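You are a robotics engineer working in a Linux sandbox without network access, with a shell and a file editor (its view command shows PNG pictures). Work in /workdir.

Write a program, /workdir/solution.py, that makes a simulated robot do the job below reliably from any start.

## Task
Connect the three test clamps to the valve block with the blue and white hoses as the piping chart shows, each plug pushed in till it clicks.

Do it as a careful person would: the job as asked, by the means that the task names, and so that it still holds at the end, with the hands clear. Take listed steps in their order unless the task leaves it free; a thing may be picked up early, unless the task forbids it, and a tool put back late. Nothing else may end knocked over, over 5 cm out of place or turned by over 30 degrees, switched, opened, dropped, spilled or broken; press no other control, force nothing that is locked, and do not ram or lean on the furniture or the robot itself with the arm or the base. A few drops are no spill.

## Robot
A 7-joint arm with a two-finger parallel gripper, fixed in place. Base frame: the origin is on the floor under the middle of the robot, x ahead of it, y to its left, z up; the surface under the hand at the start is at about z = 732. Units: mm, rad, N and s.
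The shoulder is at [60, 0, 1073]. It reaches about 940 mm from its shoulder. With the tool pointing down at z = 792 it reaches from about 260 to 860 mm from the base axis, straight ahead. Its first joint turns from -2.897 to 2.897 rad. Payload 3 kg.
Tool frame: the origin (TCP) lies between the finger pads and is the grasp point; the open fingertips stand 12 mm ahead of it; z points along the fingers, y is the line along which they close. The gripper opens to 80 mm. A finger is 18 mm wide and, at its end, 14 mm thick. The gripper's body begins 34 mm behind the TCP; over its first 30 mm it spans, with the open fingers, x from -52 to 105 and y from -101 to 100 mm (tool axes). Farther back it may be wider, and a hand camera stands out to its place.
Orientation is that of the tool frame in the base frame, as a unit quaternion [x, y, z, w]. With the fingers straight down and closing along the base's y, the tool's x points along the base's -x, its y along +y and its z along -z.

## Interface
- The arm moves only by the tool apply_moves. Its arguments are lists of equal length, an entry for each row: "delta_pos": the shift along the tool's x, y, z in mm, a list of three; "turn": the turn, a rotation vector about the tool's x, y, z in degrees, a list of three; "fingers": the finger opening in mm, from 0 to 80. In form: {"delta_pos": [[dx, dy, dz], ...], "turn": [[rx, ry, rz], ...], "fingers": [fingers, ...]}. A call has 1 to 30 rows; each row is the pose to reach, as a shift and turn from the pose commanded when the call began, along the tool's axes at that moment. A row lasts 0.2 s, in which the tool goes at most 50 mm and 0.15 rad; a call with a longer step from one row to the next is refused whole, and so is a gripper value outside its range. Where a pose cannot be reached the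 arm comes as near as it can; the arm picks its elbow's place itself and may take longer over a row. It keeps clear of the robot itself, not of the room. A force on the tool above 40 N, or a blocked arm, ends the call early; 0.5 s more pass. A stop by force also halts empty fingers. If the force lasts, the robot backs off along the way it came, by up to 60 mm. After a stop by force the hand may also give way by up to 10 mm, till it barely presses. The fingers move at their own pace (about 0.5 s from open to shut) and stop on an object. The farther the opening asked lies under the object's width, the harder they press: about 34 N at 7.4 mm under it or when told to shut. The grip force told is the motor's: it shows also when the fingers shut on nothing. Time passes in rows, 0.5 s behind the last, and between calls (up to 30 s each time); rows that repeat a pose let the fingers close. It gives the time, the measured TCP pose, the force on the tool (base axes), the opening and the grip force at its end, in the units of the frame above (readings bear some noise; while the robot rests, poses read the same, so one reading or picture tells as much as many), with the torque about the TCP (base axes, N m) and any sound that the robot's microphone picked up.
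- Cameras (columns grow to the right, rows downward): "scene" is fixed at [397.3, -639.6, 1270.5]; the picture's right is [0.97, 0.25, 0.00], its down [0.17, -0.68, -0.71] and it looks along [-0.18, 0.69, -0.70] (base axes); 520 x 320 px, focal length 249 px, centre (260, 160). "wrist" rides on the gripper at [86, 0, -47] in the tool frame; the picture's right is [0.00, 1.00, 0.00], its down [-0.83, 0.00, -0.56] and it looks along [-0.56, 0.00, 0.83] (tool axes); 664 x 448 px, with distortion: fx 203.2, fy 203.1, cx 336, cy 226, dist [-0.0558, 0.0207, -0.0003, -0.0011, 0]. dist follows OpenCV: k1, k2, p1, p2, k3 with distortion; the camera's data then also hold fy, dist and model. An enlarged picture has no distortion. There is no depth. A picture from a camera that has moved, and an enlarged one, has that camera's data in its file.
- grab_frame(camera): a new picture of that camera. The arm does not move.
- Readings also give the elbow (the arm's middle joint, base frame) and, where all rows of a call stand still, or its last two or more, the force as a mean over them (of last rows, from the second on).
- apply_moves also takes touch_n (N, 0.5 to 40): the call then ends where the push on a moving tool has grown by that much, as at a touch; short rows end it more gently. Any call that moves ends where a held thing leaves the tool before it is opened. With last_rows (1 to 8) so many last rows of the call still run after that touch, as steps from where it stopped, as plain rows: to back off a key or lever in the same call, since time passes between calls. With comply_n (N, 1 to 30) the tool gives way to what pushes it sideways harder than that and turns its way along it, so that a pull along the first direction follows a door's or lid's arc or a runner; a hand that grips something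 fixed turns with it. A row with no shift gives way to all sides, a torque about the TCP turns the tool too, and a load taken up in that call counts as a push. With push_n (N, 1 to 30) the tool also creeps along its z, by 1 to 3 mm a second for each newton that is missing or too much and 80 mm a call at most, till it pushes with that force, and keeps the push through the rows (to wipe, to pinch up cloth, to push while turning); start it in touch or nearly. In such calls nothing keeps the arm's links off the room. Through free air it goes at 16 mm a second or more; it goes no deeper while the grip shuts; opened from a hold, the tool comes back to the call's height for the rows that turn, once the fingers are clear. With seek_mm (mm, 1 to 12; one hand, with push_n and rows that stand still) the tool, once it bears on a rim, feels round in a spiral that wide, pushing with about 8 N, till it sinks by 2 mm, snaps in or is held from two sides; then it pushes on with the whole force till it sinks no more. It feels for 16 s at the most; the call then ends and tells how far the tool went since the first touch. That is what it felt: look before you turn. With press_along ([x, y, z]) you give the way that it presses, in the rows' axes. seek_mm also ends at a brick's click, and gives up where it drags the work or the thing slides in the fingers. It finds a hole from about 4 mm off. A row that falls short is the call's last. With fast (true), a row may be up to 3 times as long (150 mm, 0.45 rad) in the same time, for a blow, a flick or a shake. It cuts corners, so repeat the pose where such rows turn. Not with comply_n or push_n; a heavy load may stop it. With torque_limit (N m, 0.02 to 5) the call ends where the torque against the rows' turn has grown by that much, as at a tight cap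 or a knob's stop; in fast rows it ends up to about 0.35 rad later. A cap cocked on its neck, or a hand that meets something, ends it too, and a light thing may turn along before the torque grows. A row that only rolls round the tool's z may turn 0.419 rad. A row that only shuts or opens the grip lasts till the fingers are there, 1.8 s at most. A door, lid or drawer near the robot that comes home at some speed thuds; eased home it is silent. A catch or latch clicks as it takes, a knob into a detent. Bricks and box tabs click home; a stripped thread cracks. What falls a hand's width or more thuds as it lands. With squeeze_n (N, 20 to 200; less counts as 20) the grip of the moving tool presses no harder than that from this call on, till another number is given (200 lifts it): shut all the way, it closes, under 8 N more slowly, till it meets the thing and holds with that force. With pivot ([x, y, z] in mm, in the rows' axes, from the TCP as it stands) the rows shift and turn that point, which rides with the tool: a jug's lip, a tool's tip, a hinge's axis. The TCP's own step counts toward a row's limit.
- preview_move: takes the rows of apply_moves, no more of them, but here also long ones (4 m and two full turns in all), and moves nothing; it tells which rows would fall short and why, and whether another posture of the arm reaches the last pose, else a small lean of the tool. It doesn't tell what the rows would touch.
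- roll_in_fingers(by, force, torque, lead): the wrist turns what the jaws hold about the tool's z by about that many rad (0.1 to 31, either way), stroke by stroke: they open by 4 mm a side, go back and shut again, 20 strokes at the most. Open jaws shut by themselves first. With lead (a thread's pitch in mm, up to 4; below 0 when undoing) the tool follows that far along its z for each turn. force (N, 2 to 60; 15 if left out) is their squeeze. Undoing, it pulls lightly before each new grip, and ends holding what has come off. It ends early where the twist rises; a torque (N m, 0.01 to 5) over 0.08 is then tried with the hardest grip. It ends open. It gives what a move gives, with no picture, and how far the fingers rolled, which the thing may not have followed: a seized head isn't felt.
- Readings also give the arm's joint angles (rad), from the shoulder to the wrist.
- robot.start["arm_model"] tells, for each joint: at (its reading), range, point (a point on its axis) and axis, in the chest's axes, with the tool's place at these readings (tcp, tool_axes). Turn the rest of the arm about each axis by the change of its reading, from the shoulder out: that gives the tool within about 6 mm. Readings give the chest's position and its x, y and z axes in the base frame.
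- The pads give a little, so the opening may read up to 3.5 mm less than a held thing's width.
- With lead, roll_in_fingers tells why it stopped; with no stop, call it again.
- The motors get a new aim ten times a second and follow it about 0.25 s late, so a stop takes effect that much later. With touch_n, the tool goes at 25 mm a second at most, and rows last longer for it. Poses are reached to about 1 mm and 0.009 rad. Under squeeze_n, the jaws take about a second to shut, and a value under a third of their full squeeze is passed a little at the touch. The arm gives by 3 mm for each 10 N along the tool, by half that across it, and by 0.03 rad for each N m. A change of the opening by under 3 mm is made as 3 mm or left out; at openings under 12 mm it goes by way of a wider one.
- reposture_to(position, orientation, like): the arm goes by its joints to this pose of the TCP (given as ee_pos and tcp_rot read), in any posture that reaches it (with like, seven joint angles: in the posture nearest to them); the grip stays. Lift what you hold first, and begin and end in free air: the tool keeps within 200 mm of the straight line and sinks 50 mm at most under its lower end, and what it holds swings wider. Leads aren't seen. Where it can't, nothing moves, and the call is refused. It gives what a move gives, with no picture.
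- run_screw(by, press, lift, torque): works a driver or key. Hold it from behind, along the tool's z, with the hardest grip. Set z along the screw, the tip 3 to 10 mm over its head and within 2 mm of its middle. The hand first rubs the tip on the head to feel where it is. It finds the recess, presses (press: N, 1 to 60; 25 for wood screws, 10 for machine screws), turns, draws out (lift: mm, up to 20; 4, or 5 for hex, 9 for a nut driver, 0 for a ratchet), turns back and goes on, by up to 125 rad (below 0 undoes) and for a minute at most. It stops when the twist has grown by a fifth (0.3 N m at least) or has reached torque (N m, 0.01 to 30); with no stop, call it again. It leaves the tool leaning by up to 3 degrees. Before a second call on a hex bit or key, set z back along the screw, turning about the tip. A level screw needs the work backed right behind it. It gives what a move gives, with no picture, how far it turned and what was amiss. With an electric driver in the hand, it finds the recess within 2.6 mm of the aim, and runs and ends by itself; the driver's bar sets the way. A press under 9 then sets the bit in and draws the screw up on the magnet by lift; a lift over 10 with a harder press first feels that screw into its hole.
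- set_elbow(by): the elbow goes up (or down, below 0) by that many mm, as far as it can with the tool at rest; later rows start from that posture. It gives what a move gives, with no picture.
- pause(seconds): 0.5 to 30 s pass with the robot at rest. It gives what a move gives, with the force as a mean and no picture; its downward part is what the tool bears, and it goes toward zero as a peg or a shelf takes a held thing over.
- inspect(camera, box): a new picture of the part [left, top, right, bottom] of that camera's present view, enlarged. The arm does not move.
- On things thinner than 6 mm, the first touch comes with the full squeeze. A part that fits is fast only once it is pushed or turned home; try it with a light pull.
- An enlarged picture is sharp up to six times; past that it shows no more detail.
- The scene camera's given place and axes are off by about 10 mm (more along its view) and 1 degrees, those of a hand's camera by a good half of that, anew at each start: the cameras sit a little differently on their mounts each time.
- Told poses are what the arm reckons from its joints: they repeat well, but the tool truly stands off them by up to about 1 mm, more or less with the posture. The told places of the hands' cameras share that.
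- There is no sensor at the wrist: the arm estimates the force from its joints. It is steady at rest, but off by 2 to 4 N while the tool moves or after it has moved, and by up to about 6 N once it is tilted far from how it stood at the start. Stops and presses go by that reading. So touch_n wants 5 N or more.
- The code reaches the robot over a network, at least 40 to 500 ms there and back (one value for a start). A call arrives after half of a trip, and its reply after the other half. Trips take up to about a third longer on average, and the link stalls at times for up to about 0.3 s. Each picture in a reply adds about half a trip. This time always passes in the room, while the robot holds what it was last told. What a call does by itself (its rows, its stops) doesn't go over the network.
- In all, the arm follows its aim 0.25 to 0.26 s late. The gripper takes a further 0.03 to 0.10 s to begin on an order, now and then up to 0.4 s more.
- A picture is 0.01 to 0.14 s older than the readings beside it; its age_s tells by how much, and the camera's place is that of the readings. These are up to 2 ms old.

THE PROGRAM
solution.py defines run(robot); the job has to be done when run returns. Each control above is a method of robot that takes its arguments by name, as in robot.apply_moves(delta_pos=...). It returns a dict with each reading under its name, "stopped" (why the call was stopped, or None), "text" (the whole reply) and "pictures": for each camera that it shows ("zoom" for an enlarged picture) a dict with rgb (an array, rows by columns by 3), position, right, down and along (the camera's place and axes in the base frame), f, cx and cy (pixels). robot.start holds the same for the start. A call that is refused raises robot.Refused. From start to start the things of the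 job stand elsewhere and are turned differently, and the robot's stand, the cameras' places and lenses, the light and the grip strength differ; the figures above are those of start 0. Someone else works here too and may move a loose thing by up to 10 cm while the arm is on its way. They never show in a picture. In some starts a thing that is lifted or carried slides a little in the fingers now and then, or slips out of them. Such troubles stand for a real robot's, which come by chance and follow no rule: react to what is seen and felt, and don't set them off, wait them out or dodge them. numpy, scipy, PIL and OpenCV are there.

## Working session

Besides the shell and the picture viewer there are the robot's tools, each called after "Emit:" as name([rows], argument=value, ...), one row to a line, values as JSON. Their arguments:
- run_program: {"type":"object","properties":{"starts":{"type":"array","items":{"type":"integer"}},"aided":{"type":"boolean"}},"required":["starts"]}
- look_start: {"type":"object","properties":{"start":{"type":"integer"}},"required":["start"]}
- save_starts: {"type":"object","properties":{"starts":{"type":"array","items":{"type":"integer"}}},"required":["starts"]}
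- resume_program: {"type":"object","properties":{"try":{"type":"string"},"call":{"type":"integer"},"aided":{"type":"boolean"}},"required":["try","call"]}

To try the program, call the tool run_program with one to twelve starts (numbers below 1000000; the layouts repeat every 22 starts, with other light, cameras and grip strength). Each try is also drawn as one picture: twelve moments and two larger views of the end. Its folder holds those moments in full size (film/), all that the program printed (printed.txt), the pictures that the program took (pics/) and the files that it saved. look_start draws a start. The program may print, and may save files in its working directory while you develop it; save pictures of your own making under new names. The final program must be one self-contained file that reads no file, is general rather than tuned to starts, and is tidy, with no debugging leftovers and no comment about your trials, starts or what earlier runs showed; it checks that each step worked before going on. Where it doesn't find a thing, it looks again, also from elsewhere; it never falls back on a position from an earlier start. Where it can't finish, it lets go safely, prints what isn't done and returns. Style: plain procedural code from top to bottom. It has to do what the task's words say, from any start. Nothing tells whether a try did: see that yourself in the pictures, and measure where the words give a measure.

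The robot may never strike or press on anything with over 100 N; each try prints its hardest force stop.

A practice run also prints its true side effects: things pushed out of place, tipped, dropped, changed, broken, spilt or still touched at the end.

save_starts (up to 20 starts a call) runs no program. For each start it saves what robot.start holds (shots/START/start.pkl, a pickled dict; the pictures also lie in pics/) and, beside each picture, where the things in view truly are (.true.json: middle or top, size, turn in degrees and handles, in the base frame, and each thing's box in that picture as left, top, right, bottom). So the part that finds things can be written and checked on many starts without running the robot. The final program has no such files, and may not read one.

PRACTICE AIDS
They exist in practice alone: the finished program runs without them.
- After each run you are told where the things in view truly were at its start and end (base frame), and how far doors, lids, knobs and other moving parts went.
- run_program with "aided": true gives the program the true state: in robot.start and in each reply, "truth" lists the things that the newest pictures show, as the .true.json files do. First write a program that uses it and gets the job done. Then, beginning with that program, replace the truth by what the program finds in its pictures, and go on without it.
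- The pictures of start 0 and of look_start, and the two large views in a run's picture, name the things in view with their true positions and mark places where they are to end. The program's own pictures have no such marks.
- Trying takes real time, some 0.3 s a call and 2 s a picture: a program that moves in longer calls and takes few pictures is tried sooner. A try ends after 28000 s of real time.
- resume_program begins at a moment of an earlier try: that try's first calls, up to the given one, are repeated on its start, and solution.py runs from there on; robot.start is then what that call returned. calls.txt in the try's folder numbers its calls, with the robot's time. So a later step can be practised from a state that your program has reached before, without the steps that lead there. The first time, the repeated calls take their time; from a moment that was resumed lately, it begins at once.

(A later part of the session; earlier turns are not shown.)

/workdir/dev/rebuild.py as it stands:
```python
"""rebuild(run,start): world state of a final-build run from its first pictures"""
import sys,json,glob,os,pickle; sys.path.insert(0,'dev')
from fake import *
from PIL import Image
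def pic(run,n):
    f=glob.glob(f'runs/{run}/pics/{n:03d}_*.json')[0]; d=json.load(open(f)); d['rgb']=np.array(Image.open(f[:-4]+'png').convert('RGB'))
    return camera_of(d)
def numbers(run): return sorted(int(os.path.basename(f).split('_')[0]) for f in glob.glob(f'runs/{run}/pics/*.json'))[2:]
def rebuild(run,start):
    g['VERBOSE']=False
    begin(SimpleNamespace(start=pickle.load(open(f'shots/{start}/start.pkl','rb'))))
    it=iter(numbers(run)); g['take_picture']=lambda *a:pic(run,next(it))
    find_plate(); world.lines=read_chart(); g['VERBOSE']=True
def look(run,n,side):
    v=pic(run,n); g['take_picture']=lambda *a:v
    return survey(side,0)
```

Emit:
run_program(starts=[1111,1133,1105,1101,1103,1106,1108,1110,1113,1116,1118,1120])

```text
start 1111: the program ran to its end; ended at 1035 s after 391 calls; force stops 0; side effects: none; picture: runs/055_start1111/film.png
truly, at the start (base frame, mm): blue test hose middle [286.0, 565.0, 729.0]; blue hose plug middle [338.0, 640.0, 728.0], turned -21.0 degrees; blue hose plug middle [389.0, 537.0, 728.0], turned -80.0 degrees; blue test hose middle [21.0, 599.0, 724.0]; blue hose plug middle [35.0, 711.0, 728.0], turned -108.0 degrees; blue hose plug middle [75.0, 699.0, 728.0], turned -108.0 degrees; blue test hose middle [664.0, 232.0, 724.0]; blue hose plug middle [672.0, 346.0, 728.0], turned -105.0 degrees; blue hose plug middle [713.0, 335.0, 728.0], turned -105.0 degrees; white test hose middle [144.0, 607.0, 724.0]; white hose plug middle [240.0, 667.0, 728.0], turned -159.0 degrees; white hose plug middle [255.0, 628.0, 728.0], turned -159.0 degrees; white test hose middle [481.0, 127.0, 724.0]; white hose plug middle [534.0, 227.0, 728.0], turned -129.0 degrees; white hose plug middle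 [567.0, 200.0, 728.0], turned -129.0 degrees; white test hose middle [628.0, -50.0, 724.0]
truly, at the end (base frame, mm): blue test hose middle [300.0, 418.0, 855.0]; blue hose plug middle [388.0, 422.0, 783.0], turned 100.0 degrees; blue hose plug middle [209.0, 410.0, 794.0], turned -66.0 degrees; blue test hose middle [355.0, 413.0, 819.0]; blue hose plug middle [317.0, 492.0, 783.0], turned -68.0 degrees; blue hose plug middle [293.0, 326.0, 794.0], turned -23.0 degrees; blue test hose middle [418.0, 316.0, 884.0]; blue hose plug middle [376.0, 243.0, 794.0], turned 11.0 degrees; blue hose plug middle [458.0, 350.0, 783.0], turned -94.0 degrees; white test hose middle [310.0, 404.0, 864.0]; white hose plug middle [351.0, 458.0, 783.0], turned -58.0 degrees; white hose plug middle [327.0, 292.0, 794.0], turned -120.0 degrees; white test hose middle [439.0, 291.0, 888.0]; white hose plug middle [492.0, 317.0, 783.0], turned -44.0 degrees; white hose plug middle [410.0, 209.0, 794.0], turned -122.0 degrees; white test hose middle [330.0, 402.0, 857.0]
All six hoses are connected.

start 1133: the program ran to its end; ended at 1186 s after 451 calls; force stops 0; side effects: none; picture: runs/055_start1133/film.png
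truly, at the start (base frame, mm): blue test hose middle [286.0, 565.0, 729.0]; blue hose plug middle [338.0, 640.0, 728.0], turned -21.0 degrees; blue hose plug middle [389.0, 537.0, 728.0], turned -80.0 degrees; blue test hose middle [21.0, 599.0, 724.0]; blue hose plug middle [35.0, 712.0, 728.0], turned -108.0 degrees; blue hose plug middle [75.0, 699.0, 728.0], turned -108.0 degrees; blue test hose middle [664.0, 233.0, 724.0]; blue hose plug middle [672.0, 346.0, 728.0], turned -105.0 degrees; blue hose plug middle [713.0, 335.0, 728.0], turned -105.0 degrees; white test hose middle [144.0, 607.0, 724.0]; white hose plug middle [240.0, 667.0, 728.0], turned -159.0 degrees; white hose plug middle [255.0, 628.0, 728.0], turned -159.0 degrees; white test hose middle [480.0, 127.0, 724.0]; white hose plug middle [534.0, 227.0, 728.0], turned -129.0 degrees; white hose plug middle [567.0, 200.0, 728.0], turned -129.0 degrees; white test hose middle [628.0, -49.0, 724.0]
truly, at the end (base frame, mm): blue test hose middle [335.0, 437.0, 796.0]; blue hose plug middle [209.0, 410.0, 794.0], turned -74.0 degrees; blue hose plug middle [387.0, 421.0, 783.0], turned -50.0 degrees; blue test hose middle [344.0, 427.0, 818.0]; blue hose plug middle [317.0, 492.0, 783.0], turned -14.0 degrees; blue hose plug middle [293.0, 326.0, 794.0], turned -147.0 degrees; blue test hose middle [454.0, 258.0, 806.0]; blue hose plug middle [376.0, 243.0, 794.0], turned -155.0 degrees; blue hose plug middle [458.0, 351.0, 783.0], turned -85.0 degrees; white test hose middle [379.0, 377.0, 851.0]; white hose plug middle [351.0, 458.0, 783.0], turned -61.0 degrees; white hose plug middle [327.0, 293.0, 794.0], turned -59.0 degrees; white test hose middle [437.0, 289.0, 889.0]; white hose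 plug middle [492.0, 317.0, 783.0], turned 9.0 degrees; white hose plug middle [410.0, 209.0, 794.0], turned -122.0 degrees; white test hose middle [332.0, 419.0, 867.0]
2A to X OUT: the fingers did not close on a plug; trying again
2A to X OUT: the fingers did not close on a plug; trying again
All six hoses are connected.

start 1105: the program ran to its end; ended at 1176 s after 465 calls; force stops 1, the hardest at 48 N; side effects: none; picture: runs/055_start1105/film.png
truly, at the start (base frame, mm): blue test hose middle [523.0, 298.0, 724.0]; blue hose plug middle [577.0, 259.0, 728.0], turned -161.0 degrees; blue hose plug middle [587.0, 218.0, 728.0], turned -168.0 degrees; blue test hose middle [362.0, 516.0, 724.0]; blue test hose middle [344.0, -205.0, 724.0]; blue hose plug middle [457.0, -208.0, 728.0], turned 168.0 degrees; blue hose plug middle [449.0, -249.0, 728.0], turned 168.0 degrees; white test hose middle [471.0, 469.0, 724.0]; white hose plug middle [587.0, 451.0, 728.0], turned 142.0 degrees; white hose plug middle [561.0, 418.0, 728.0], turned 141.0 degrees; white test hose middle [474.0, -103.0, 724.0]; white hose plug middle [583.0, -76.0, 728.0], turned 152.0 degrees; white hose plug middle [562.0, -112.0, 728.0], turned 148.0 degrees; white test hose middle [326.0, -391.0, 724.0]; white hose plug middle [424.0, -334.0, 728.0], turned -160.0 degrees; white hose plug middle [438.0, -374.0, 728.0], turned -160.0 degrees
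truly, at the end (base frame, mm): blue test hose middle [442.0, 230.0, 803.0]; blue hose plug middle [338.0, 242.0, 794.0], turned -70.0 degrees; blue hose plug middle [472.0, 124.0, 783.0], turned -62.0 degrees; blue test hose middle [362.0, 217.0, 810.0]; blue hose plug middle [472.0, 224.0, 783.0], turned -34.0 degrees; blue hose plug middle [338.0, 123.0, 794.0], turned -100.0 degrees; blue test hose middle [402.0, 72.0, 870.0]; blue hose plug middle [472.0, 24.0, 783.0], turned -75.0 degrees; blue hose plug middle [338.0, 7.0, 794.0], turned -124.0 degrees; white test hose middle [417.0, 109.0, 875.0]; white hose plug middle [472.0, 176.0, 785.0], turned -58.0 degrees; white hose plug middle [338.0, 76.0, 795.0], turned 99.0 degrees; white test hose middle [410.0, 8.0, 858.0]; white hose plug middle [338.0, -42.0, 794.0], turned 80.0 degrees; white hose plug middle [472.0, -24.0, 783.0], turned -105.0 degrees; white test hose middle [431.0, 162.0, 870.0]
2A to X OUT: the plug has shifted in the fingers; trying again
2A to X OUT: the plug has shifted in the fingers; trying again
2A to X OUT: the plug slipped out; trying again
2B to X IN: the plug slipped out; trying again
2B to X IN: the hand was held up on its way; trying again
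All six hoses are connected.

start 1101: the program ran to its end; ended at 1456 s after 515 calls; force stops 0; side effects: none; picture: runs/055_start1101/film.png
truly, at the start (base frame, mm): blue test hose middle [533.0, 273.0, 724.0]; blue hose plug middle [629.0, 323.0, 728.0], turned -152.0 degrees; blue hose plug middle [649.0, 286.0, 728.0], turned -153.0 degrees; blue test hose middle [666.0, 507.0, 724.0]; blue hose plug middle [779.0, 498.0, 728.0], turned 165.0 degrees; blue hose plug middle [768.0, 458.0, 728.0], turned 165.0 degrees; blue test hose middle [686.0, -237.0, 724.0]; blue hose plug middle [797.0, -261.0, 728.0], turned 157.0 degrees; blue hose plug middle [780.0, -300.0, 728.0], turned 157.0 degrees; white test hose middle [692.0, 374.0, 724.0]; white hose plug middle [805.0, 364.0, 728.0], turned 164.0 degrees; white hose plug middle [793.0, 323.0, 728.0], turned 164.0 degrees; white test hose middle [600.0, -161.0, 724.0]; white hose plug middle [717.0, -153.0, 728.0], turned 158.0 degrees; white hose plug middle [701.0, -192.0, 728.0], turned 156.0 degrees; white test hose middle [618.0, -323.0, 724.0]
truly, at the end (base frame, mm): blue test hose middle [591.0, 184.0, 801.0]; blue hose plug middle [672.0, 174.0, 783.0], turned -59.0 degrees; blue hose plug middle [538.0, 74.0, 794.0], turned -121.0 degrees; blue test hose middle [629.0, 152.0, 855.0]; blue hose plug middle [672.0, 74.0, 783.0], turned -114.0 degrees; blue hose plug middle [538.0, 192.0, 794.0], turned -110.0 degrees; blue test hose middle [613.0, 2.0, 884.0]; blue hose plug middle [672.0, -26.0, 783.0], turned -49.0 degrees; blue hose plug middle [538.0, -44.0, 794.0], turned -155.0 degrees; white test hose middle [571.0, 127.0, 842.0]; white hose plug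 middle [672.0, 126.0, 783.0], turned -58.0 degrees; white hose plug middle [538.0, 26.0, 794.0], turned -71.0 degrees; white test hose middle [593.0, -32.0, 870.0]; white hose plug middle [672.0, -74.0, 783.0], turned -75.0 degrees; white hose plug middle [538.0, -92.0, 794.0], turned -152.0 degrees; white test hose middle [617.0, 142.0, 843.0]
2B to X IN: the plug has shifted in the fingers; trying again
2B to X IN: the fingers did not close on a hose; trying again
2B to X IN: the fingers did not close on a hose; trying again
2B to X IN: the plug in port X IN could not be gripped; trying again
All six hoses are connected.

start 1103: the program ran to its end; ended at 3351 s after 1320 calls; force stops 2, the hardest at 59 N; side effects: none; picture: runs/055_start1103/film.png
truly, at the start (base frame, mm): blue test hose middle [317.0, 574.0, 724.0]; blue hose plug middle [376.0, 669.0, 728.0], turned -138.0 degrees; blue hose plug middle [409.0, 643.0, 728.0], turned -131.0 degrees; blue test hose middle [60.0, 648.0, 724.0]; blue hose plug middle [143.0, 726.0, 728.0], turned -148.0 degrees; blue hose plug middle [165.0, 690.0, 728.0], turned -148.0 degrees; blue test hose middle [653.0, 98.0, 724.0]; blue hose plug middle [712.0, 195.0, 728.0], turned -132.0 degrees; blue hose plug middle [743.0, 167.0, 728.0], turned -132.0 degrees; white test hose middle [274.0, 519.0, 728.0]; white hose plug middle [348.0, 608.0, 728.0], turned -32.0 degrees; white hose plug middle [371.0, 574.0, 728.0], turned 40.0 degrees; white test hose middle [558.0, 168.0, 724.0]; white hose plug middle [632.0, 253.0, 728.0], turned -142.0 degrees; white hose plug middle [658.0, 220.0, 728.0], turned -142.0 degrees; white test hose middle [743.0, -31.0, 724.0]
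truly, at the end (base frame, mm): blue test hose middle [364.0, 473.0, 842.0]; blue hose plug middle [367.0, 513.0, 774.0], turned 78.0 degrees; blue hose plug middle [471.0, 455.0, 782.0], turned 38.0 degrees; blue test hose middle [326.0, 428.0, 812.0]; blue hose plug middle [387.0, 492.0, 783.0], turned -68.0 degrees; blue hose plug middle [363.0, 326.0, 795.0], turned -51.0 degrees; blue test hose middle [358.0, 425.0, 877.0]; blue hose plug middle [458.0, 422.0, 783.0], turned -13.0 degrees; blue hose plug middle [280.0, 410.0, 795.0], turned -81.0 degrees; white test hose middle [353.0, 403.0, 831.0]; white hose plug middle [421.0, 458.0, 783.0], turned -53.0 degrees; white hose plug middle [397.0, 293.0, 794.0], turned -62.0 degrees; white test hose middle [558.0, 168.0, 724.0]; white hose plug middle [632.0, 253.0, 728.0], turned -142.0 degrees; white hose plug middle [658.0, 220.0, 728.0], turned -142.0 degrees; white test hose middle [390.0, 412.0, 850.0]
trying again
3A to Z OUT: no blue hose was found that can be taken; trying again
3A to Z OUT: no blue hose was found that can be taken; trying again
3A to Z OUT: no blue hose was found that can be taken; trying again
3A to Z OUT: no blue hose was found that can be taken; trying again
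3A to Z OUT: no blue hose was found that can be taken; trying again
3A to Z OUT: no blue hose was found that can be taken; trying again
3A to Z OUT: no blue hose was found that can be taken; trying again
3A to Z OUT: no blue hose was found that can be taken; trying again
3A to Z OUT: no blue hose was found that can be taken; trying again
3A to Z OUT: no blue hose was found that can be taken; trying again
3A to Z OUT: no blue hose was found that can be taken; trying again
3A to Z OUT: no blue hose was found that can be taken; trying again
3A to Z OUT: no blue hose was found that can be taken; trying again
3A to Z OUT: no blue hose was found that can be taken; trying again
3A to Z OUT: no blue hose was found that can be taken; trying again
3A to Z OUT: no blue hose was found that can be taken; trying again
3A to Z OUT: no blue hose was found that can be taken; trying again
3A to Z OUT: no blue hose was found that can be taken; trying again
3A to Z OUT: no blue hose was found that can be taken; trying again
3A to Z OUT: no blue hose was found that can be taken; trying again
3A to Z OUT: no blue hose was found that can be taken; trying again
3A to Z OUT: no blue hose was found that can be taken; trying again
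3A to Z OUT: no blue hose was found that can be taken; trying again
3A to Z OUT: no blue hose was found that can be taken; trying again
3A to Z OUT: no blue hose was found that can be taken; trying again
3A to Z OUT: no blue hose was found that can be taken; trying again
3A to Z OUT: no blue hose was found that can be taken; trying again
3A to Z OUT: no blue hose was found that can be taken; trying again
3A to Z OUT: no blue hose was found that can be taken; trying again
3A to Z OUT: no blue hose was found that can be taken; trying again
3A to Z OUT: no blue hose was found that can be taken; trying again
3A to Z OUT: no blue hose was found that can be taken; trying again
3A to Z OUT: no blue hose was found that can be taken; trying again
3A to Z OUT: no blue hose was found that can be taken; trying again
3A to Z OUT: no blue hose was found that can be taken; trying again
3A to Z OUT: no blue hose was found that can be taken; trying again
Not connected: 3A to Z OUT, 3B to Z IN

start 1106: the program ran to its end; ended at 1948 s after 706 calls; force stops 0; side effects: none; picture: runs/055_start1106/film.png
truly, at the start (base frame, mm): blue test hose middle [334.0, 274.0, 724.0]; blue hose plug middle [440.0, 313.0, 728.0], turned -170.0 degrees; blue hose plug middle [447.0, 272.0, 728.0], turned -170.0 degrees; blue test hose middle [514.0, 439.0, 724.0]; blue hose plug middle [621.0, 477.0, 728.0], turned -171.0 degrees; blue hose plug middle [628.0, 436.0, 728.0], turned -171.0 degrees; blue test hose middle [472.0, -237.0, 726.0]; blue hose plug middle [584.0, -246.0, 728.0], turned 163.0 degrees; blue hose plug middle [574.0, -287.0, 728.0], turned 166.0 degrees; white test hose middle [545.0, 361.0, 724.0]; white hose plug middle [659.0, 355.0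, 728.0], turned 166.0 degrees; white hose plug middle [649.0, 314.0, 728.0], turned 166.0 degrees; white test hose middle [450.0, -174.0, 729.0]; white hose plug middle [562.0, -153.0, 728.0], turned 162.0 degrees; white hose plug middle [542.0, -190.0, 728.0], turned 147.0 degrees; white test hose middle [445.0, -412.0, 724.0]
truly, at the end (base frame, mm): blue test hose middle [487.0, 169.0, 858.0]; blue hose plug middle [388.0, 192.0, 794.0], turned -114.0 degrees; blue hose plug middle [522.0, 74.0, 783.0], turned -61.0 degrees; blue test hose middle [425.0, 177.0, 831.0]; blue hose plug middle [522.0, 174.0, 783.0], turned -59.0 degrees; blue hose plug middle [388.0, 74.0, 794.0], turned -84.0 degrees; blue test hose middle [604.0, -61.0, 768.0]; blue hose plug middle [580.0, -212.0, 728.0], turned -18.0 degrees; blue hose plug middle [522.0, -26.0, 783.0], turned -107.0 degrees; white test hose middle [443.0, 114.0, 874.0]; white hose plug middle [522.0, 126.0, 783.0], turned -114.0 degrees; white hose plug middle [388.0, 26.0, 794.0], turned -101.0 degrees; white test hose middle [557.0, -268.0, 728.0]; white hose plug middle [561.0, -153.0, 728.0], turned -123.0 degrees; white hose plug middle [573.0, -179.0, 728.0], turned -120.0 degrees; white test hose middle [442.0, 103.0, 877.0]
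ain
3A to Z OUT: the fingers did not close on a hose; trying again
3A to Z OUT: the fingers did not close on a hose; trying again
3A to Z OUT: the fingers did not close on a hose; trying again
3A to Z OUT: the fingers did not close on a hose; trying again
3A to Z OUT: the fingers did not close on a hose; trying again
3A to Z OUT: the fingers did not close on a hose; trying again
3A to Z OUT: the fingers did not close on a hose; trying again
3A to Z OUT: the fingers did not close on a hose; trying again
3A to Z OUT: the fingers did not close on a hose; trying again
3A to Z OUT: the fingers did not close on a hose; trying again
3A to Z OUT: the fingers did not close on a hose; trying again
3A to Z OUT: the fingers did not close on a hose; trying again
3A to Z OUT: the fingers did not close on a hose; trying again
3A to Z OUT: the fingers did not close on a hose; trying again
3A to Z OUT: the fingers did not close on a hose; trying again
3A to Z OUT: the fingers did not close on a hose; trying again
3A to Z OUT: the fingers did not close on a hose; trying again
3A to Z OUT: the fingers did not close on a hose; trying again
3A to Z OUT: the fingers did not close on a hose; trying again
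3A to Z OUT: the fingers did not close on a hose; trying again
3A to Z OUT: the fingers did not close on a hose; trying again
3A to Z OUT: the fingers did not close on a hose; trying again
3A to Z OUT: the fingers did not close on a hose; trying again
3A to Z OUT: the fingers did not close on a hose; trying again
3A to Z OUT: the fingers did not close on a hose; trying again
3A to Z OUT: the fingers did not close on a hose; trying again
3A to Z OUT: the fingers did not close on a hose; trying again
3A to Z OUT: the fingers did not close on a hose; trying again
3A to Z OUT: the fingers did not close on a hose; trying again
3A to Z OUT: the fingers did not close on a hose; trying again
3A to Z OUT: the fingers did not close on a hose; trying again
3A to Z OUT: the fingers did not close on a hose; trying again
3A to Z OUT: the fingers did not close on a hose; trying again
3A to Z OUT: the fingers did not close on a hose; trying again
3A to Z OUT: the fingers did not close on a hose; trying again
3A to Z OUT: the fingers did not close on a hose; trying again
3A to Z OUT: the fingers did not close on a hose; trying again
3A to Z OUT: the fingers did not close on a hose; trying again
3A to Z OUT: the fingers did not close on a hose; trying again
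Not connected: 3A to Z OUT, 3B to Z IN

start 1108: the program ran to its end; ended at 1168 s after 462 calls; force stops 0; side effects: none; picture: runs/055_start1108/film.png
truly, at the start (base frame, mm): blue test hose middle [584.0, 231.0, 724.0]; blue hose plug middle [696.0, 247.0, 728.0], turned 177.0 degrees; blue hose plug middle [694.0, 205.0, 728.0], turned 177.0 degrees; blue test hose middle [626.0, 410.0, 724.0]; blue hose plug middle [734.0, 442.0, 728.0], turned -174.0 degrees; blue hose plug middle [739.0, 401.0, 728.0], turned -174.0 degrees; blue test hose middle [611.0, -312.0, 726.0]; blue hose plug middle [720.0, -288.0, 728.0], turned 2.0 degrees; blue hose plug middle [725.0, -329.0, 728.0], turned -179.0 degrees; white test hose middle [564.0, 318.0, 724.0]; white hose plug middle [676.0, 345.0, 728.0], turned -175.0 degrees; white hose plug middle [674.0, 308.0, 728.0], turned -177.0 degrees; white test hose middle [622.0, -259.0, 726.0]; white hose plug middle [721.0, -202.0, 728.0], turned -161.0 degrees; white hose plug middle [734.0, -242.0, 728.0], turned -157.0 degrees; white test hose middle [713.0, -456.0, 724.0]
truly, at the end (base frame, mm): blue test hose middle [636.0, 112.0, 857.0]; blue hose plug middle [538.0, 142.0, 794.0], turned -125.0 degrees; blue hose plug middle [672.0, 24.0, 783.0], turned -116.0 degrees; blue test hose middle [574.0, 127.0, 802.0]; blue hose plug middle [672.0, 124.0, 783.0], turned -59.0 degrees; blue hose plug middle [538.0, 24.0, 794.0], turned -70.0 degrees; blue test hose middle [614.0, -60.0, 890.0]; blue hose plug middle [672.0, -76.0, 783.0], turned -14.0 degrees; blue hose plug middle [538.0, -94.0, 794.0], turned -168.0 degrees; white test hose middle [572.0, 69.0, 843.0]; white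 hose plug middle [672.0, 76.0, 783.0], turned -75.0 degrees; white hose plug middle [538.0, -24.0, 794.0], turned -59.0 degrees; white test hose middle [614.0, -104.0, 889.0]; white hose plug middle [672.0, -124.0, 783.0], turned -30.0 degrees; white hose plug middle [538.0, -142.0, 794.0], turned -179.0 degrees; white test hose middle [621.0, 45.0, 859.0]
2B to X IN: the plug has shifted in the fingers; trying again
2B to X IN: the plug is not where it was seen; trying again
2B to X IN: the plug is not where it was seen; trying again
2B to X IN: the plug is not where it was seen; trying again
All six hoses are connected.

start 1110: the program ran to its end; ended at 963 s after 405 calls; force stops 0; side effects: none; picture: runs/055_start1110/film.png
truly, at the start (base frame, mm): blue test hose middle [56.0, 576.0, 724.0]; blue hose plug middle [153.0, 635.0, 728.0], turned -159.0 degrees; blue hose plug middle [168.0, 596.0, 728.0], turned -159.0 degrees; blue test hose middle [89.0, 742.0, 724.0]; blue hose plug middle [181.0, 808.0, 728.0], turned -155.0 degrees; blue hose plug middle [199.0, 770.0, 728.0], turned -155.0 degrees; blue test hose middle [546.0, 259.0, 726.0]; blue hose plug middle [628.0, 337.0, 728.0], turned -106.0 degrees; blue hose plug middle [651.0, 303.0, 728.0], turned -141.0 degrees; white test hose middle [0.0, 651.0, 725.0]; white hose plug middle [88.0, 722.0, 728.0], turned 28.0 degrees; white hose plug middle [108.0, 685.0, 728.0], turned -152.0 degrees; white test hose middle [474.0, 267.0, 726.0]; white hose plug middle [519.0, 350.0, 728.0], turned -154.0 degrees; white hose plug middle [537.0, 313.0, 728.0], turned 160.0 degrees; white test hose middle [665.0, 120.0, 724.0]
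truly, at the end (base frame, mm): blue test hose middle [260.0, 549.0, 873.0]; blue hose plug middle [174.0, 516.0, 794.0], turned -70.0 degrees; blue hose plug middle [352.0, 528.0, 783.0], turned -130.0 degrees; blue test hose middle [241.0, 528.0, 870.0]; blue hose plug middle [282.0, 598.0, 783.0], turned -59.0 degrees; blue hose plug middle [257.0, 433.0, 794.0], turned -56.0 degrees; blue test hose middle [369.0, 429.0, 889.0]; blue hose plug middle [423.0, 456.0, 783.0], turned -16.0 degrees; blue hose plug middle [341.0, 349.0, 794.0], turned -104.0 degrees; white test hose middle [261.0, 504.0, 848.0]; white hose plug middle [291.0, 399.0, 794.0], turned -24.0 degrees; white hose plug middle [316.0, 564.0, 783.0], turned -70.0 degrees; white test hose middle [381.0, 377.0, 858.0]; white hose plug middle [457.0, 423.0, 783.0], turned -13.0 degrees; white hose plug middle [375.0, 315.0, 794.0], turned -103.0 degrees; white test hose middle [278.0, 514.0, 875.0]
All six hoses are connected.

start 1113: the program ran to its end; ended at 1310 s after 518 calls; force stops 1, the hardest at 41 N; side effects: none; picture: runs/055_start1113/film.png
truly, at the start (base frame, mm): blue test hose middle [97.0, 640.0, 726.0]; blue hose plug middle [194.0, 687.0, 728.0], turned -165.0 degrees; blue hose plug middle [215.0, 652.0, 728.0], turned -162.0 degrees; blue test hose middle [-38.0, 737.0, 724.0]; blue hose plug middle [43.0, 816.0, 728.0], turned -146.0 degrees; blue hose plug middle [66.0, 782.0, 728.0], turned -146.0 degrees; blue test hose middle [488.0, 165.0, 724.0]; blue hose plug middle [558.0, 255.0, 728.0], turned -138.0 degrees; blue hose plug middle [586.0, 223.0, 728.0], turned -138.0 degrees; white test hose middle [75.0, 700.0, 726.0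]; white hose plug middle [154.0, 783.0, 728.0], turned -143.0 degrees; white hose plug middle [176.0, 748.0, 728.0], turned 131.0 degrees; white test hose middle [421.0, 226.0, 724.0]; white hose plug middle [486.0, 319.0, 728.0], turned -136.0 degrees; white hose plug middle [515.0, 289.0, 728.0], turned -136.0 degrees; white test hose middle [618.0, 155.0, 724.0]
truly, at the end (base frame, mm): blue test hose middle [218.0, 480.0, 863.0]; blue hose plug middle [317.0, 492.0, 783.0], turned -10.0 degrees; blue hose plug middle [139.0, 481.0, 794.0], turned -24.0 degrees; blue test hose middle [193.0, 499.0, 847.0]; blue hose plug middle [246.0, 563.0, 783.0], turned -29.0 degrees; blue hose plug middle [222.0, 397.0, 794.0], turned -121.0 degrees; blue test hose middle [357.0, 371.0, 893.0]; blue hose plug middle [306.0, 314.0, 794.0], turned -137.0 degrees; blue hose plug middle [388.0, 421.0, 784.0], turned -166.0 degrees; white test hose middle [225.0, 478.0, 845.0]; white hose plug middle [280.0, 529.0, 783.0], turned -71.0 degrees; white hose plug middle [256.0, 363.0, 794.0], turned -30.0 degrees; white test hose middle [248.0, 449.0, 864.0]; white hose plug middle [351.0, 458.0, 783.0], turned -67.0 degrees; white hose plug middle [173.0, 447.0, 794.0], turned -71.0 degrees; white test hose middle [372.0, 362.0, 887.0]
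1B to Y IN: the fingers met something beside the plug; trying again
2A to X OUT: the hand is caught in a hose; trying again
2A to X OUT: the hand was held up on its way; trying again
All six hoses are connected.

start 1116: the program ran to its end; ended at 945 s after 369 calls; force stops 0; side effects: none; picture: runs/055_start1116/film.png
truly, at the start (base frame, mm): blue test hose middle [246.0, 554.0, 724.0]; blue hose plug middle [323.0, 619.0, 728.0], turned -131.0 degrees; blue hose plug middle [355.0, 591.0, 728.0], turned -134.0 degrees; blue test hose middle [147.0, 782.0, 724.0]; blue hose plug middle [256.0, 817.0, 728.0], turned -173.0 degrees; blue hose plug middle [261.0, 775.0, 728.0], turned -173.0 degrees; blue test hose middle [482.0, 76.0, 724.0]; blue hose plug middle [572.0, 146.0, 728.0], turned -150.0 degrees; blue hose plug middle [591.0, 108.0, 728.0], turned -155.0 degrees; white test hose middle [241.0, 651.0, 724.0]; white hose plug middle [303.0, 746.0, 728.0], turned -133.0 degrees; white hose plug middle [333.0, 717.0, 728.0], turned -133.0 degrees; white test hose middle [505.0, 166.0, 724.0]; white hose plug middle [578.0, 252.0, 728.0], turned -140.0 degrees; white hose plug middle [606.0, 220.0, 728.0], turned -140.0 degrees; white test hose middle [637.0, 77.0, 724.0]
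truly, at the end (base frame, mm): blue test hose middle [312.0, 460.0, 854.0]; blue hose plug middle [209.0, 410.0, 794.0], turned -81.0 degrees; blue hose plug middle [387.0, 422.0, 783.0], turned -116.0 degrees; blue test hose middle [360.0, 384.0, 800.0]; blue hose plug middle [293.0, 326.0, 794.0], turned -26.0 degrees; blue hose plug middle [317.0, 492.0, 783.0], turned -11.0 degrees; blue test hose middle [402.0, 323.0, 889.0]; blue hose plug middle [459.0, 351.0, 783.0], turned -10.0 degrees; blue hose plug middle [376.0, 243.0, 793.0], turned -109.0 degrees; white test hose middle [289.0, 393.0, 847.0]; white hose plug middle [327.0, 293.0, 794.0], turned -25.0 degrees; white hose plug middle [351.0, 458.0, 783.0], turned -70.0 degrees; white test hose middle [435.0, 291.0, 887.0]; white hose plug middle [492.0, 317.0, 783.0], turned 15.0 degrees; white hose plug middle [410.0, 209.0, 794.0], turned -120.0 degrees; white test hose middle [305.0, 379.0, 870.0]
All six hoses are connected.

start 1118: the program ran to its end; ended at 1016 s after 369 calls; force stops 0; side effects: none; picture: runs/055_start1118/film.png
truly, at the start (base frame, mm): blue test hose middle [201.0, 593.0, 724.0]; blue hose plug middle [266.0, 687.0, 728.0], turned -135.0 degrees; blue hose plug middle [295.0, 657.0, 728.0], turned -135.0 degrees; blue test hose middle [-86.0, 690.0, 724.0]; blue hose plug middle [-12.0, 776.0, 728.0], turned -142.0 degrees; blue hose plug middle [14.0, 742.0, 728.0], turned -142.0 degrees; blue test hose middle [601.0, 276.0, 724.0]; blue hose plug middle [624.0, 390.0, 728.0], turned -131.0 degrees; blue hose plug middle [655.0, 361.0, 728.0], turned -134.0 degrees; white test hose middle [88.0, 652.0, 724.0]; white hose plug middle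 [175.0, 725.0, 728.0], turned -151.0 degrees; white hose plug middle [196.0, 689.0, 728.0], turned -151.0 degrees; white test hose middle [512.0, 214.0, 724.0]; white hose plug middle [550.0, 322.0, 728.0], turned -120.0 degrees; white hose plug middle [586.0, 301.0, 728.0], turned -123.0 degrees; white test hose middle [690.0, 233.0, 724.0]
truly, at the end (base frame, mm): blue test hose middle [297.0, 513.0, 877.0]; blue hose plug middle [209.0, 481.0, 794.0], turned -55.0 degrees; blue hose plug middle [388.0, 492.0, 783.0], turned -77.0 degrees; blue test hose middle [354.0, 454.0, 790.0]; blue hose plug middle [293.0, 397.0, 794.0], turned -72.0 degrees; blue hose plug middle [317.0, 562.0, 784.0], turned -57.0 degrees; blue test hose middle [369.0, 394.0, 858.0]; blue hose plug middle [458.0, 421.0, 783.0], turned -14.0 degrees; blue hose plug middle [376.0, 314.0, 794.0], turned -94.0 degrees; white test hose middle [302.0, 474.0, 861.0]; white hose plug middle [351.0, 529.0, 783.0], turned -56.0 degrees; white hose plug middle [327.0, 363.0, 794.0], turned -105.0 degrees; white test hose middle [434.0, 363.0, 887.0]; white hose plug middle [492.0, 388.0, 783.0], turned 14.0 degrees; white hose plug middle [410.0, 280.0, 794.0], turned -124.0 degrees; white test hose middle [331.0, 474.0, 849.0]
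All six hoses are connected.

start 1120: the program ran to its end; ended at 1106 s after 423 calls; force stops 0; side effects: none; picture: runs/055_start1120/film.png
truly, at the start (base frame, mm): blue test hose middle [256.0, 667.0, 730.0]; blue hose plug middle [324.0, 730.0, 728.0], turned -115.0 degrees; blue hose plug middle [361.0, 711.0, 728.0], turned -113.0 degrees; blue test hose middle [51.0, 698.0, 724.0]; blue hose plug middle [81.0, 808.0, 728.0], turned -115.0 degrees; blue hose plug middle [118.0, 790.0, 728.0], turned -115.0 degrees; blue test hose middle [561.0, 242.0, 726.0]; blue hose plug middle [660.0, 294.0, 728.0], turned -169.0 degrees; blue hose plug middle [675.0, 256.0, 728.0], turned -166.0 degrees; white test hose middle [195.0, 604.0, 724.0]; white hose plug middle [266.0, 693.0, 728.0], turned -141.0 degrees; white hose plug middle [293.0, 661.0, 728.0], turned -98.0 degrees; white test hose middle [474.0, 239.0, 725.0]; white hose plug middle [538.0, 334.0, 728.0], turned -135.0 degrees; white hose plug middle [566.0, 304.0, 728.0], turned 45.0 degrees; white test hose middle [612.0, 145.0, 724.0]
truly, at the end (base frame, mm): blue test hose middle [469.0, 373.0, 804.0]; blue hose plug middle [459.0, 421.0, 783.0], turned -45.0 degrees; blue hose plug middle [376.0, 314.0, 794.0], turned -131.0 degrees; blue test hose middle [253.0, 463.0, 830.0]; blue hose plug middle [317.0, 563.0, 783.0], turned -13.0 degrees; blue hose plug middle [293.0, 397.0, 794.0], turned -24.0 degrees; blue test hose middle [295.0, 521.0, 868.0]; blue hose plug middle [210.0, 481.0, 794.0], turned -65.0 degrees; blue hose plug middle [388.0, 492.0, 783.0], turned -129.0 degrees; white test hose middle [294.0, 465.0, 862.0]; white hose plug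 middle [327.0, 363.0, 794.0], turned 95.0 degrees; white hose plug middle [351.0, 529.0, 783.0], turned 100.0 degrees; white test hose middle [313.0, 476.0, 876.0]; white hose plug middle [243.0, 447.0, 794.0], turned 100.0 degrees; white hose plug middle [422.0, 458.0, 783.0], turned 169.0 degrees; white test hose middle [463.0, 343.0, 891.0]
1B to Y IN: the fingers met something beside the plug; trying again
1B to Y IN: the hose could not be moved aside; trying again
3A to Z OUT: the plug was taken badly; trying again
All six hoses are connected.
```

```bash
cd /workdir; grep -h noses runs/055*/log.txt | grep -v "^noses {'[^']*': 0.0, '[^']*': 0.0, '[^']*': 0.0}"; echo; grep -c noses runs/055*/log.txt | tr '\n' ' '; echo; awk '/===== Z OUT/{f=1} f' runs/055_start1106/log.txt | grep -v '^send\|^way\|  rate\|^yaws' | cut -c1-170 | head -90
```

```text
noses {'1A': 0.0, '1B': 0.4, '2A': 0.0}
noses {'1A': 0.0, '1B': 0.4, '2A': 0.0}

runs/055_start1101/log.txt:8 runs/055_start1103/log.txt:0 runs/055_start1105/log.txt:8 runs/055_start1106/log.txt:0 runs/055_start1108/log.txt:8 runs/055_start1110/log.txt:8 runs/055_start1111/log.txt:8 runs/055_start1113/log.txt:8 runs/055_start1116/log.txt:8 runs/055_start1118/log.txt:8 runs/055_start1120/log.txt:8 runs/055_start1133/log.txt:8 
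===== Z OUT 3A blue None
elbow 621.0 [-0.33  0.16 -0.05  1.68 -0.13  1.66 -0.36] [ 0.2  -0.59  0.45] None
picture 53
  plug white [ 106.62 -250.57    8.  ] yaw -31 score 3.0 len 370 True 191.66666666666666
  plug blue [ 151.1  -301.87    8.  ] yaw -15 score 3.0 len 370 True 176.66666666666666
  plug blue [ 140.53 -342.08    8.  ] yaw -15 score 3.0 len 370 True 280.0
  plug white [ 127.01 -212.92    8.  ] yaw -28 score 3.0 len 370 True 266.6666666666667
picture 54
close [ 0.44 -0.67  0.  ] 0.0 3.197237
picture 55
close [ 0.03 -0.11 -0.  ] 1.6666666666666572 2.8433905
slide -0.8
took high -0.4 width 14.5
picture 56
held 37.4 0.5 -4.4 (-7.9) lean 0.0 clear 0.78 width 14.5
first 255.0 trail -95.0 3A
picture 57
held 39.2 0.8 -8.7 (-8.5) lean 0.7 clear 0.80 width 14.5
depth 5.6
depth 9.5 [-5.  3. 14.] rock 0 torque 0.07539732771237069
depth 10.8 [-3.  1. 20.] rock 0 torque 0.06987068543773284
heard snap
depth 14.5 [ 3.  2. 12.] at rock 0 snap
===== Z OUT 3A blue 3A
picture 58
  plug white [ 120.71 -185.77    8.  ] yaw 50 score 3.0 len 370 True inf
  plug blue [ 104.   -282.22    8.  ] yaw -117 score 2.8 len 395 False inf
  plug white [ 123.51 -212.34    8.  ] yaw 60 score 2.5 len 370 True inf
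doubts [0.75]
spot [  40.  -350.    16.3] 0.0326
aside [ 118.48 -253.68   16.  ] -116.90476063655973 -0.0 7.752108919620514 to [  40. -350.   20.] False
TROUBLE the fingers did not close on a hose
===== Z OUT 3A blue 3A
picture 59
  plug white [ 120.78 -185.85    8.  ] yaw 50 score 2.8 len 370 True inf
  plug blue [ 107.05 -280.34    8.  ] yaw -111 score 2.6 len 390 False inf
  plug white [ 119.46 -209.35    8.  ] yaw 65 score 2.4 len 370 True inf
doubts [0.04]
spot [  40.  -350.    16.3] 0.0326
aside [ 130.4  -225.28   13.  ] -110.90476063655946 -0.0 9.906110453605653 to [  40. -350.   17.] False
TROUBLE the fingers did not close on a hose
===== Z OUT 3A blue 3A
picture 60
  plug white [ 121.1  -185.83    8.  ] yaw 50 score 2.8 len 370 True inf
  plug blue [ 107.31 -280.06    8.  ] yaw -111 score 2.5 len 390 False inf
  plug white [ 120.19 -209.54    8.  ] yaw 64 score 2.4 len 370 True inf
doubts [0.]
spot [  40.  -350.    16.3] 0.0326
aside [ 118.73 -250.17   16.  ] -110.90476063655946 -0.0 11.15970312356949 to [  40. -350.   20.] False
TROUBLE the fingers did not close on a hose
===== Z OUT 3A blue 3A
picture 61
  plug white [ 120.66 -185.75    8.  ] yaw 51 score 2.9 len 370 True inf
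  plug blue [ 118.15 -282.13    8.  ] yaw -108 score 2.8 len 385 False inf
  plug white [ 125.31 -207.68    8.  ] yaw 62 score 2.7 len 370 True inf
doubts [0.11]
spot [  40.  -350.    16.3] 0.0326
aside [ 135.53 -224.82   13.  ] -107.9047606365597 -0.0 12.14317433834076 to [  40. -350.   17.] False
TROUBLE the fingers did not close on a hose
===== Z OUT 3A blue 3A
picture 62
  plug white [ 120.55 -185.82    8.  ] yaw 50 score 2.9 len 375 True inf
  plug blue [ 118.03 -281.64    8.  ] yaw -108 score 2.7 len 385 False inf
  plug white [ 125.13 -207.64    8.  ] yaw 63 score 2.7 len 370 True inf
doubts [0.01]
spot [  40.  -350.    16.3] 0.0326
aside [ 127.87 -251.19   16.  ] -107.9047606365597 0.0 14.146044957637788 to [  40. -350.   20.] False
TROUBLE the fingers did not close on a hose
===== Z OUT 3A blue 3A
picture 63
  plug white [ 120.69 -185.43    8.  ] yaw 51 score 2.9 len 370 True inf
  plug blue [ 118.35 -282.11    8.  ] yaw -108 score 2.8 len 385 False inf
  plug white [ 125.26 -207.92    8.  ] yaw 63 score 2.8 len 370 True inf
doubts [0.01]
spot [  40.  -350.    16.3] 0.0326
aside [ 135.73 -224.8    13.  ] -101.65476063655954 0.0 15.18573169708252 to [  40. -350.   17.] False
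TROUBLE the fingers did not close on a hose
===== Z OUT 3A blue 3A
elbow 832.5 [-0.35  0.16 -0.02  1.69 -0.14  1.66 -0.35] [0.3  0.51 0.05] None
picture 64
  plug white [ 120.63 -185.61    8.  ] yaw 50 score 2.9 len 370 True inf
  plug blue [ 118.18 -282.01    8.  ] yaw -108 score 2.8 len 385 False inf
  plug white [ 124.1  -208.79    8.  ] yaw 64 score 2.7 len 370 True inf
doubts [0.]
spot [  40.  -350.    16.3] 0.0326
aside [ 128.02 -251.56   16.  ] -107.9047606365597 0.0 17.041164326667786 to [  40. -350.   20.] False
TROUBLE the fingers did not close on a hose
===== Z OUT 3A blue 3A
picture 65
  plug white [ 120.83 -185.65    8.  ] yaw 51 score 3.0 len 370 True inf
```

```bash
cd /workdir; python3 dev/t47.py 055_start1105; cat dev/lb.py; grep -n 'TROUBLE\|=====' runs/055_start1103/log.txt | head -40 | cut -c1-100
```

```text
"""only eventful steps: lb.py run_start [from to]"""
import subprocess,sys,re
for l in subprocess.run(['python3','dev/lc.py']+sys.argv[1:],capture_output=True,text=True).stdout.split('\n'):
    if re.search('=>|HOOK|!!|UNPLUG|check',l):
        l=re.sub(r'(HOOK#\d+ ?)+',lambda m:'HOOK%s x%d '%(m.group(1)[4:].strip(),m.group(0).count('HOOK')),l)
        l=re.sub(r'(d-?\d+\.\d(m\[[^]]*\])? )+(d\d+\.\dS)',r'OK',l); l=re.sub(r' ?took\([^)]*\)','',l); l=re.sub(r'\[(\d+)\.\d [^L]*L(-?\d+)\.\d( c...)?\]',r'[\1 L\2\3]',l)
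        print(l.replace('the plug ','').replace('passed its limit at ','F').replace("'",'')[:260])
18:===== 1A Y OUT blue None
82:===== 1A Y OUT blue 1A
137:===== 1B Y IN white None
243:===== 1B Y IN white 1B
272:TROUBLE the plug was taken badly
276:===== 1B Y IN white 1B
302:TROUBLE the plug was taken badly
306:===== 1B Y IN white 1B
373:===== X OUT 2A blue None
426:===== X OUT 2A blue X OUT
473:===== X IN 2B white None
569:TROUBLE the plug was held up or lost over port X IN
575:===== X IN 2B white None
618:===== X IN 2B white X IN
694:===== X IN 2B white X IN
719:TROUBLE the hand was held up on its way
732:===== X OUT 2A blue 2A
788:TROUBLE the plug does not sit well in the fingers
795:===== X IN 2B white X IN
863:===== X OUT 2A blue None
942:===== X OUT 2A blue X OUT
990:===== Z OUT 3A blue None
1023:TROUBLE no blue hose was found that can be taken
1026:===== Z OUT 3A blue None
1059:TROUBLE no blue hose was found that can be taken
1062:===== Z OUT 3A blue None
1095:TROUBLE no blue hose was found that can be taken
1098:===== Z OUT 3A blue None
1131:TROUBLE no blue hose was found that can be taken
1134:===== Z OUT 3A blue None
1167:TROUBLE no blue hose was found that can be taken
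1170:===== Z OUT 3A blue None
1203:TROUBLE no blue hose was found that can be taken
1206:===== Z OUT 3A blue None
1240:TROUBLE no blue hose was found that can be taken
1243:===== Z OUT 3A blue None
1276:TROUBLE no blue hose was found that can be taken
1279:===== Z OUT 3A blue None
1329:TROUBLE no blue hose was found that can be taken
1332:===== Z OUT 3A blue NoneTraceback (most recent call last):
  File "/workdir/dev/t47.py", line 21, in <module>
    if __name__=='__main__': sheet([strip(v,p,n) for r in sys.argv[1:] for n,v,p in lows(r)])
                                                                                    ~~~~^^^
  File "/workdir/dev/t47.py", line 7, in lows
    if world.plate is None: continue
       ^^^^^^^^^^^
AttributeError: 'types.SimpleNamespace' object has no attribute 'plate'
```

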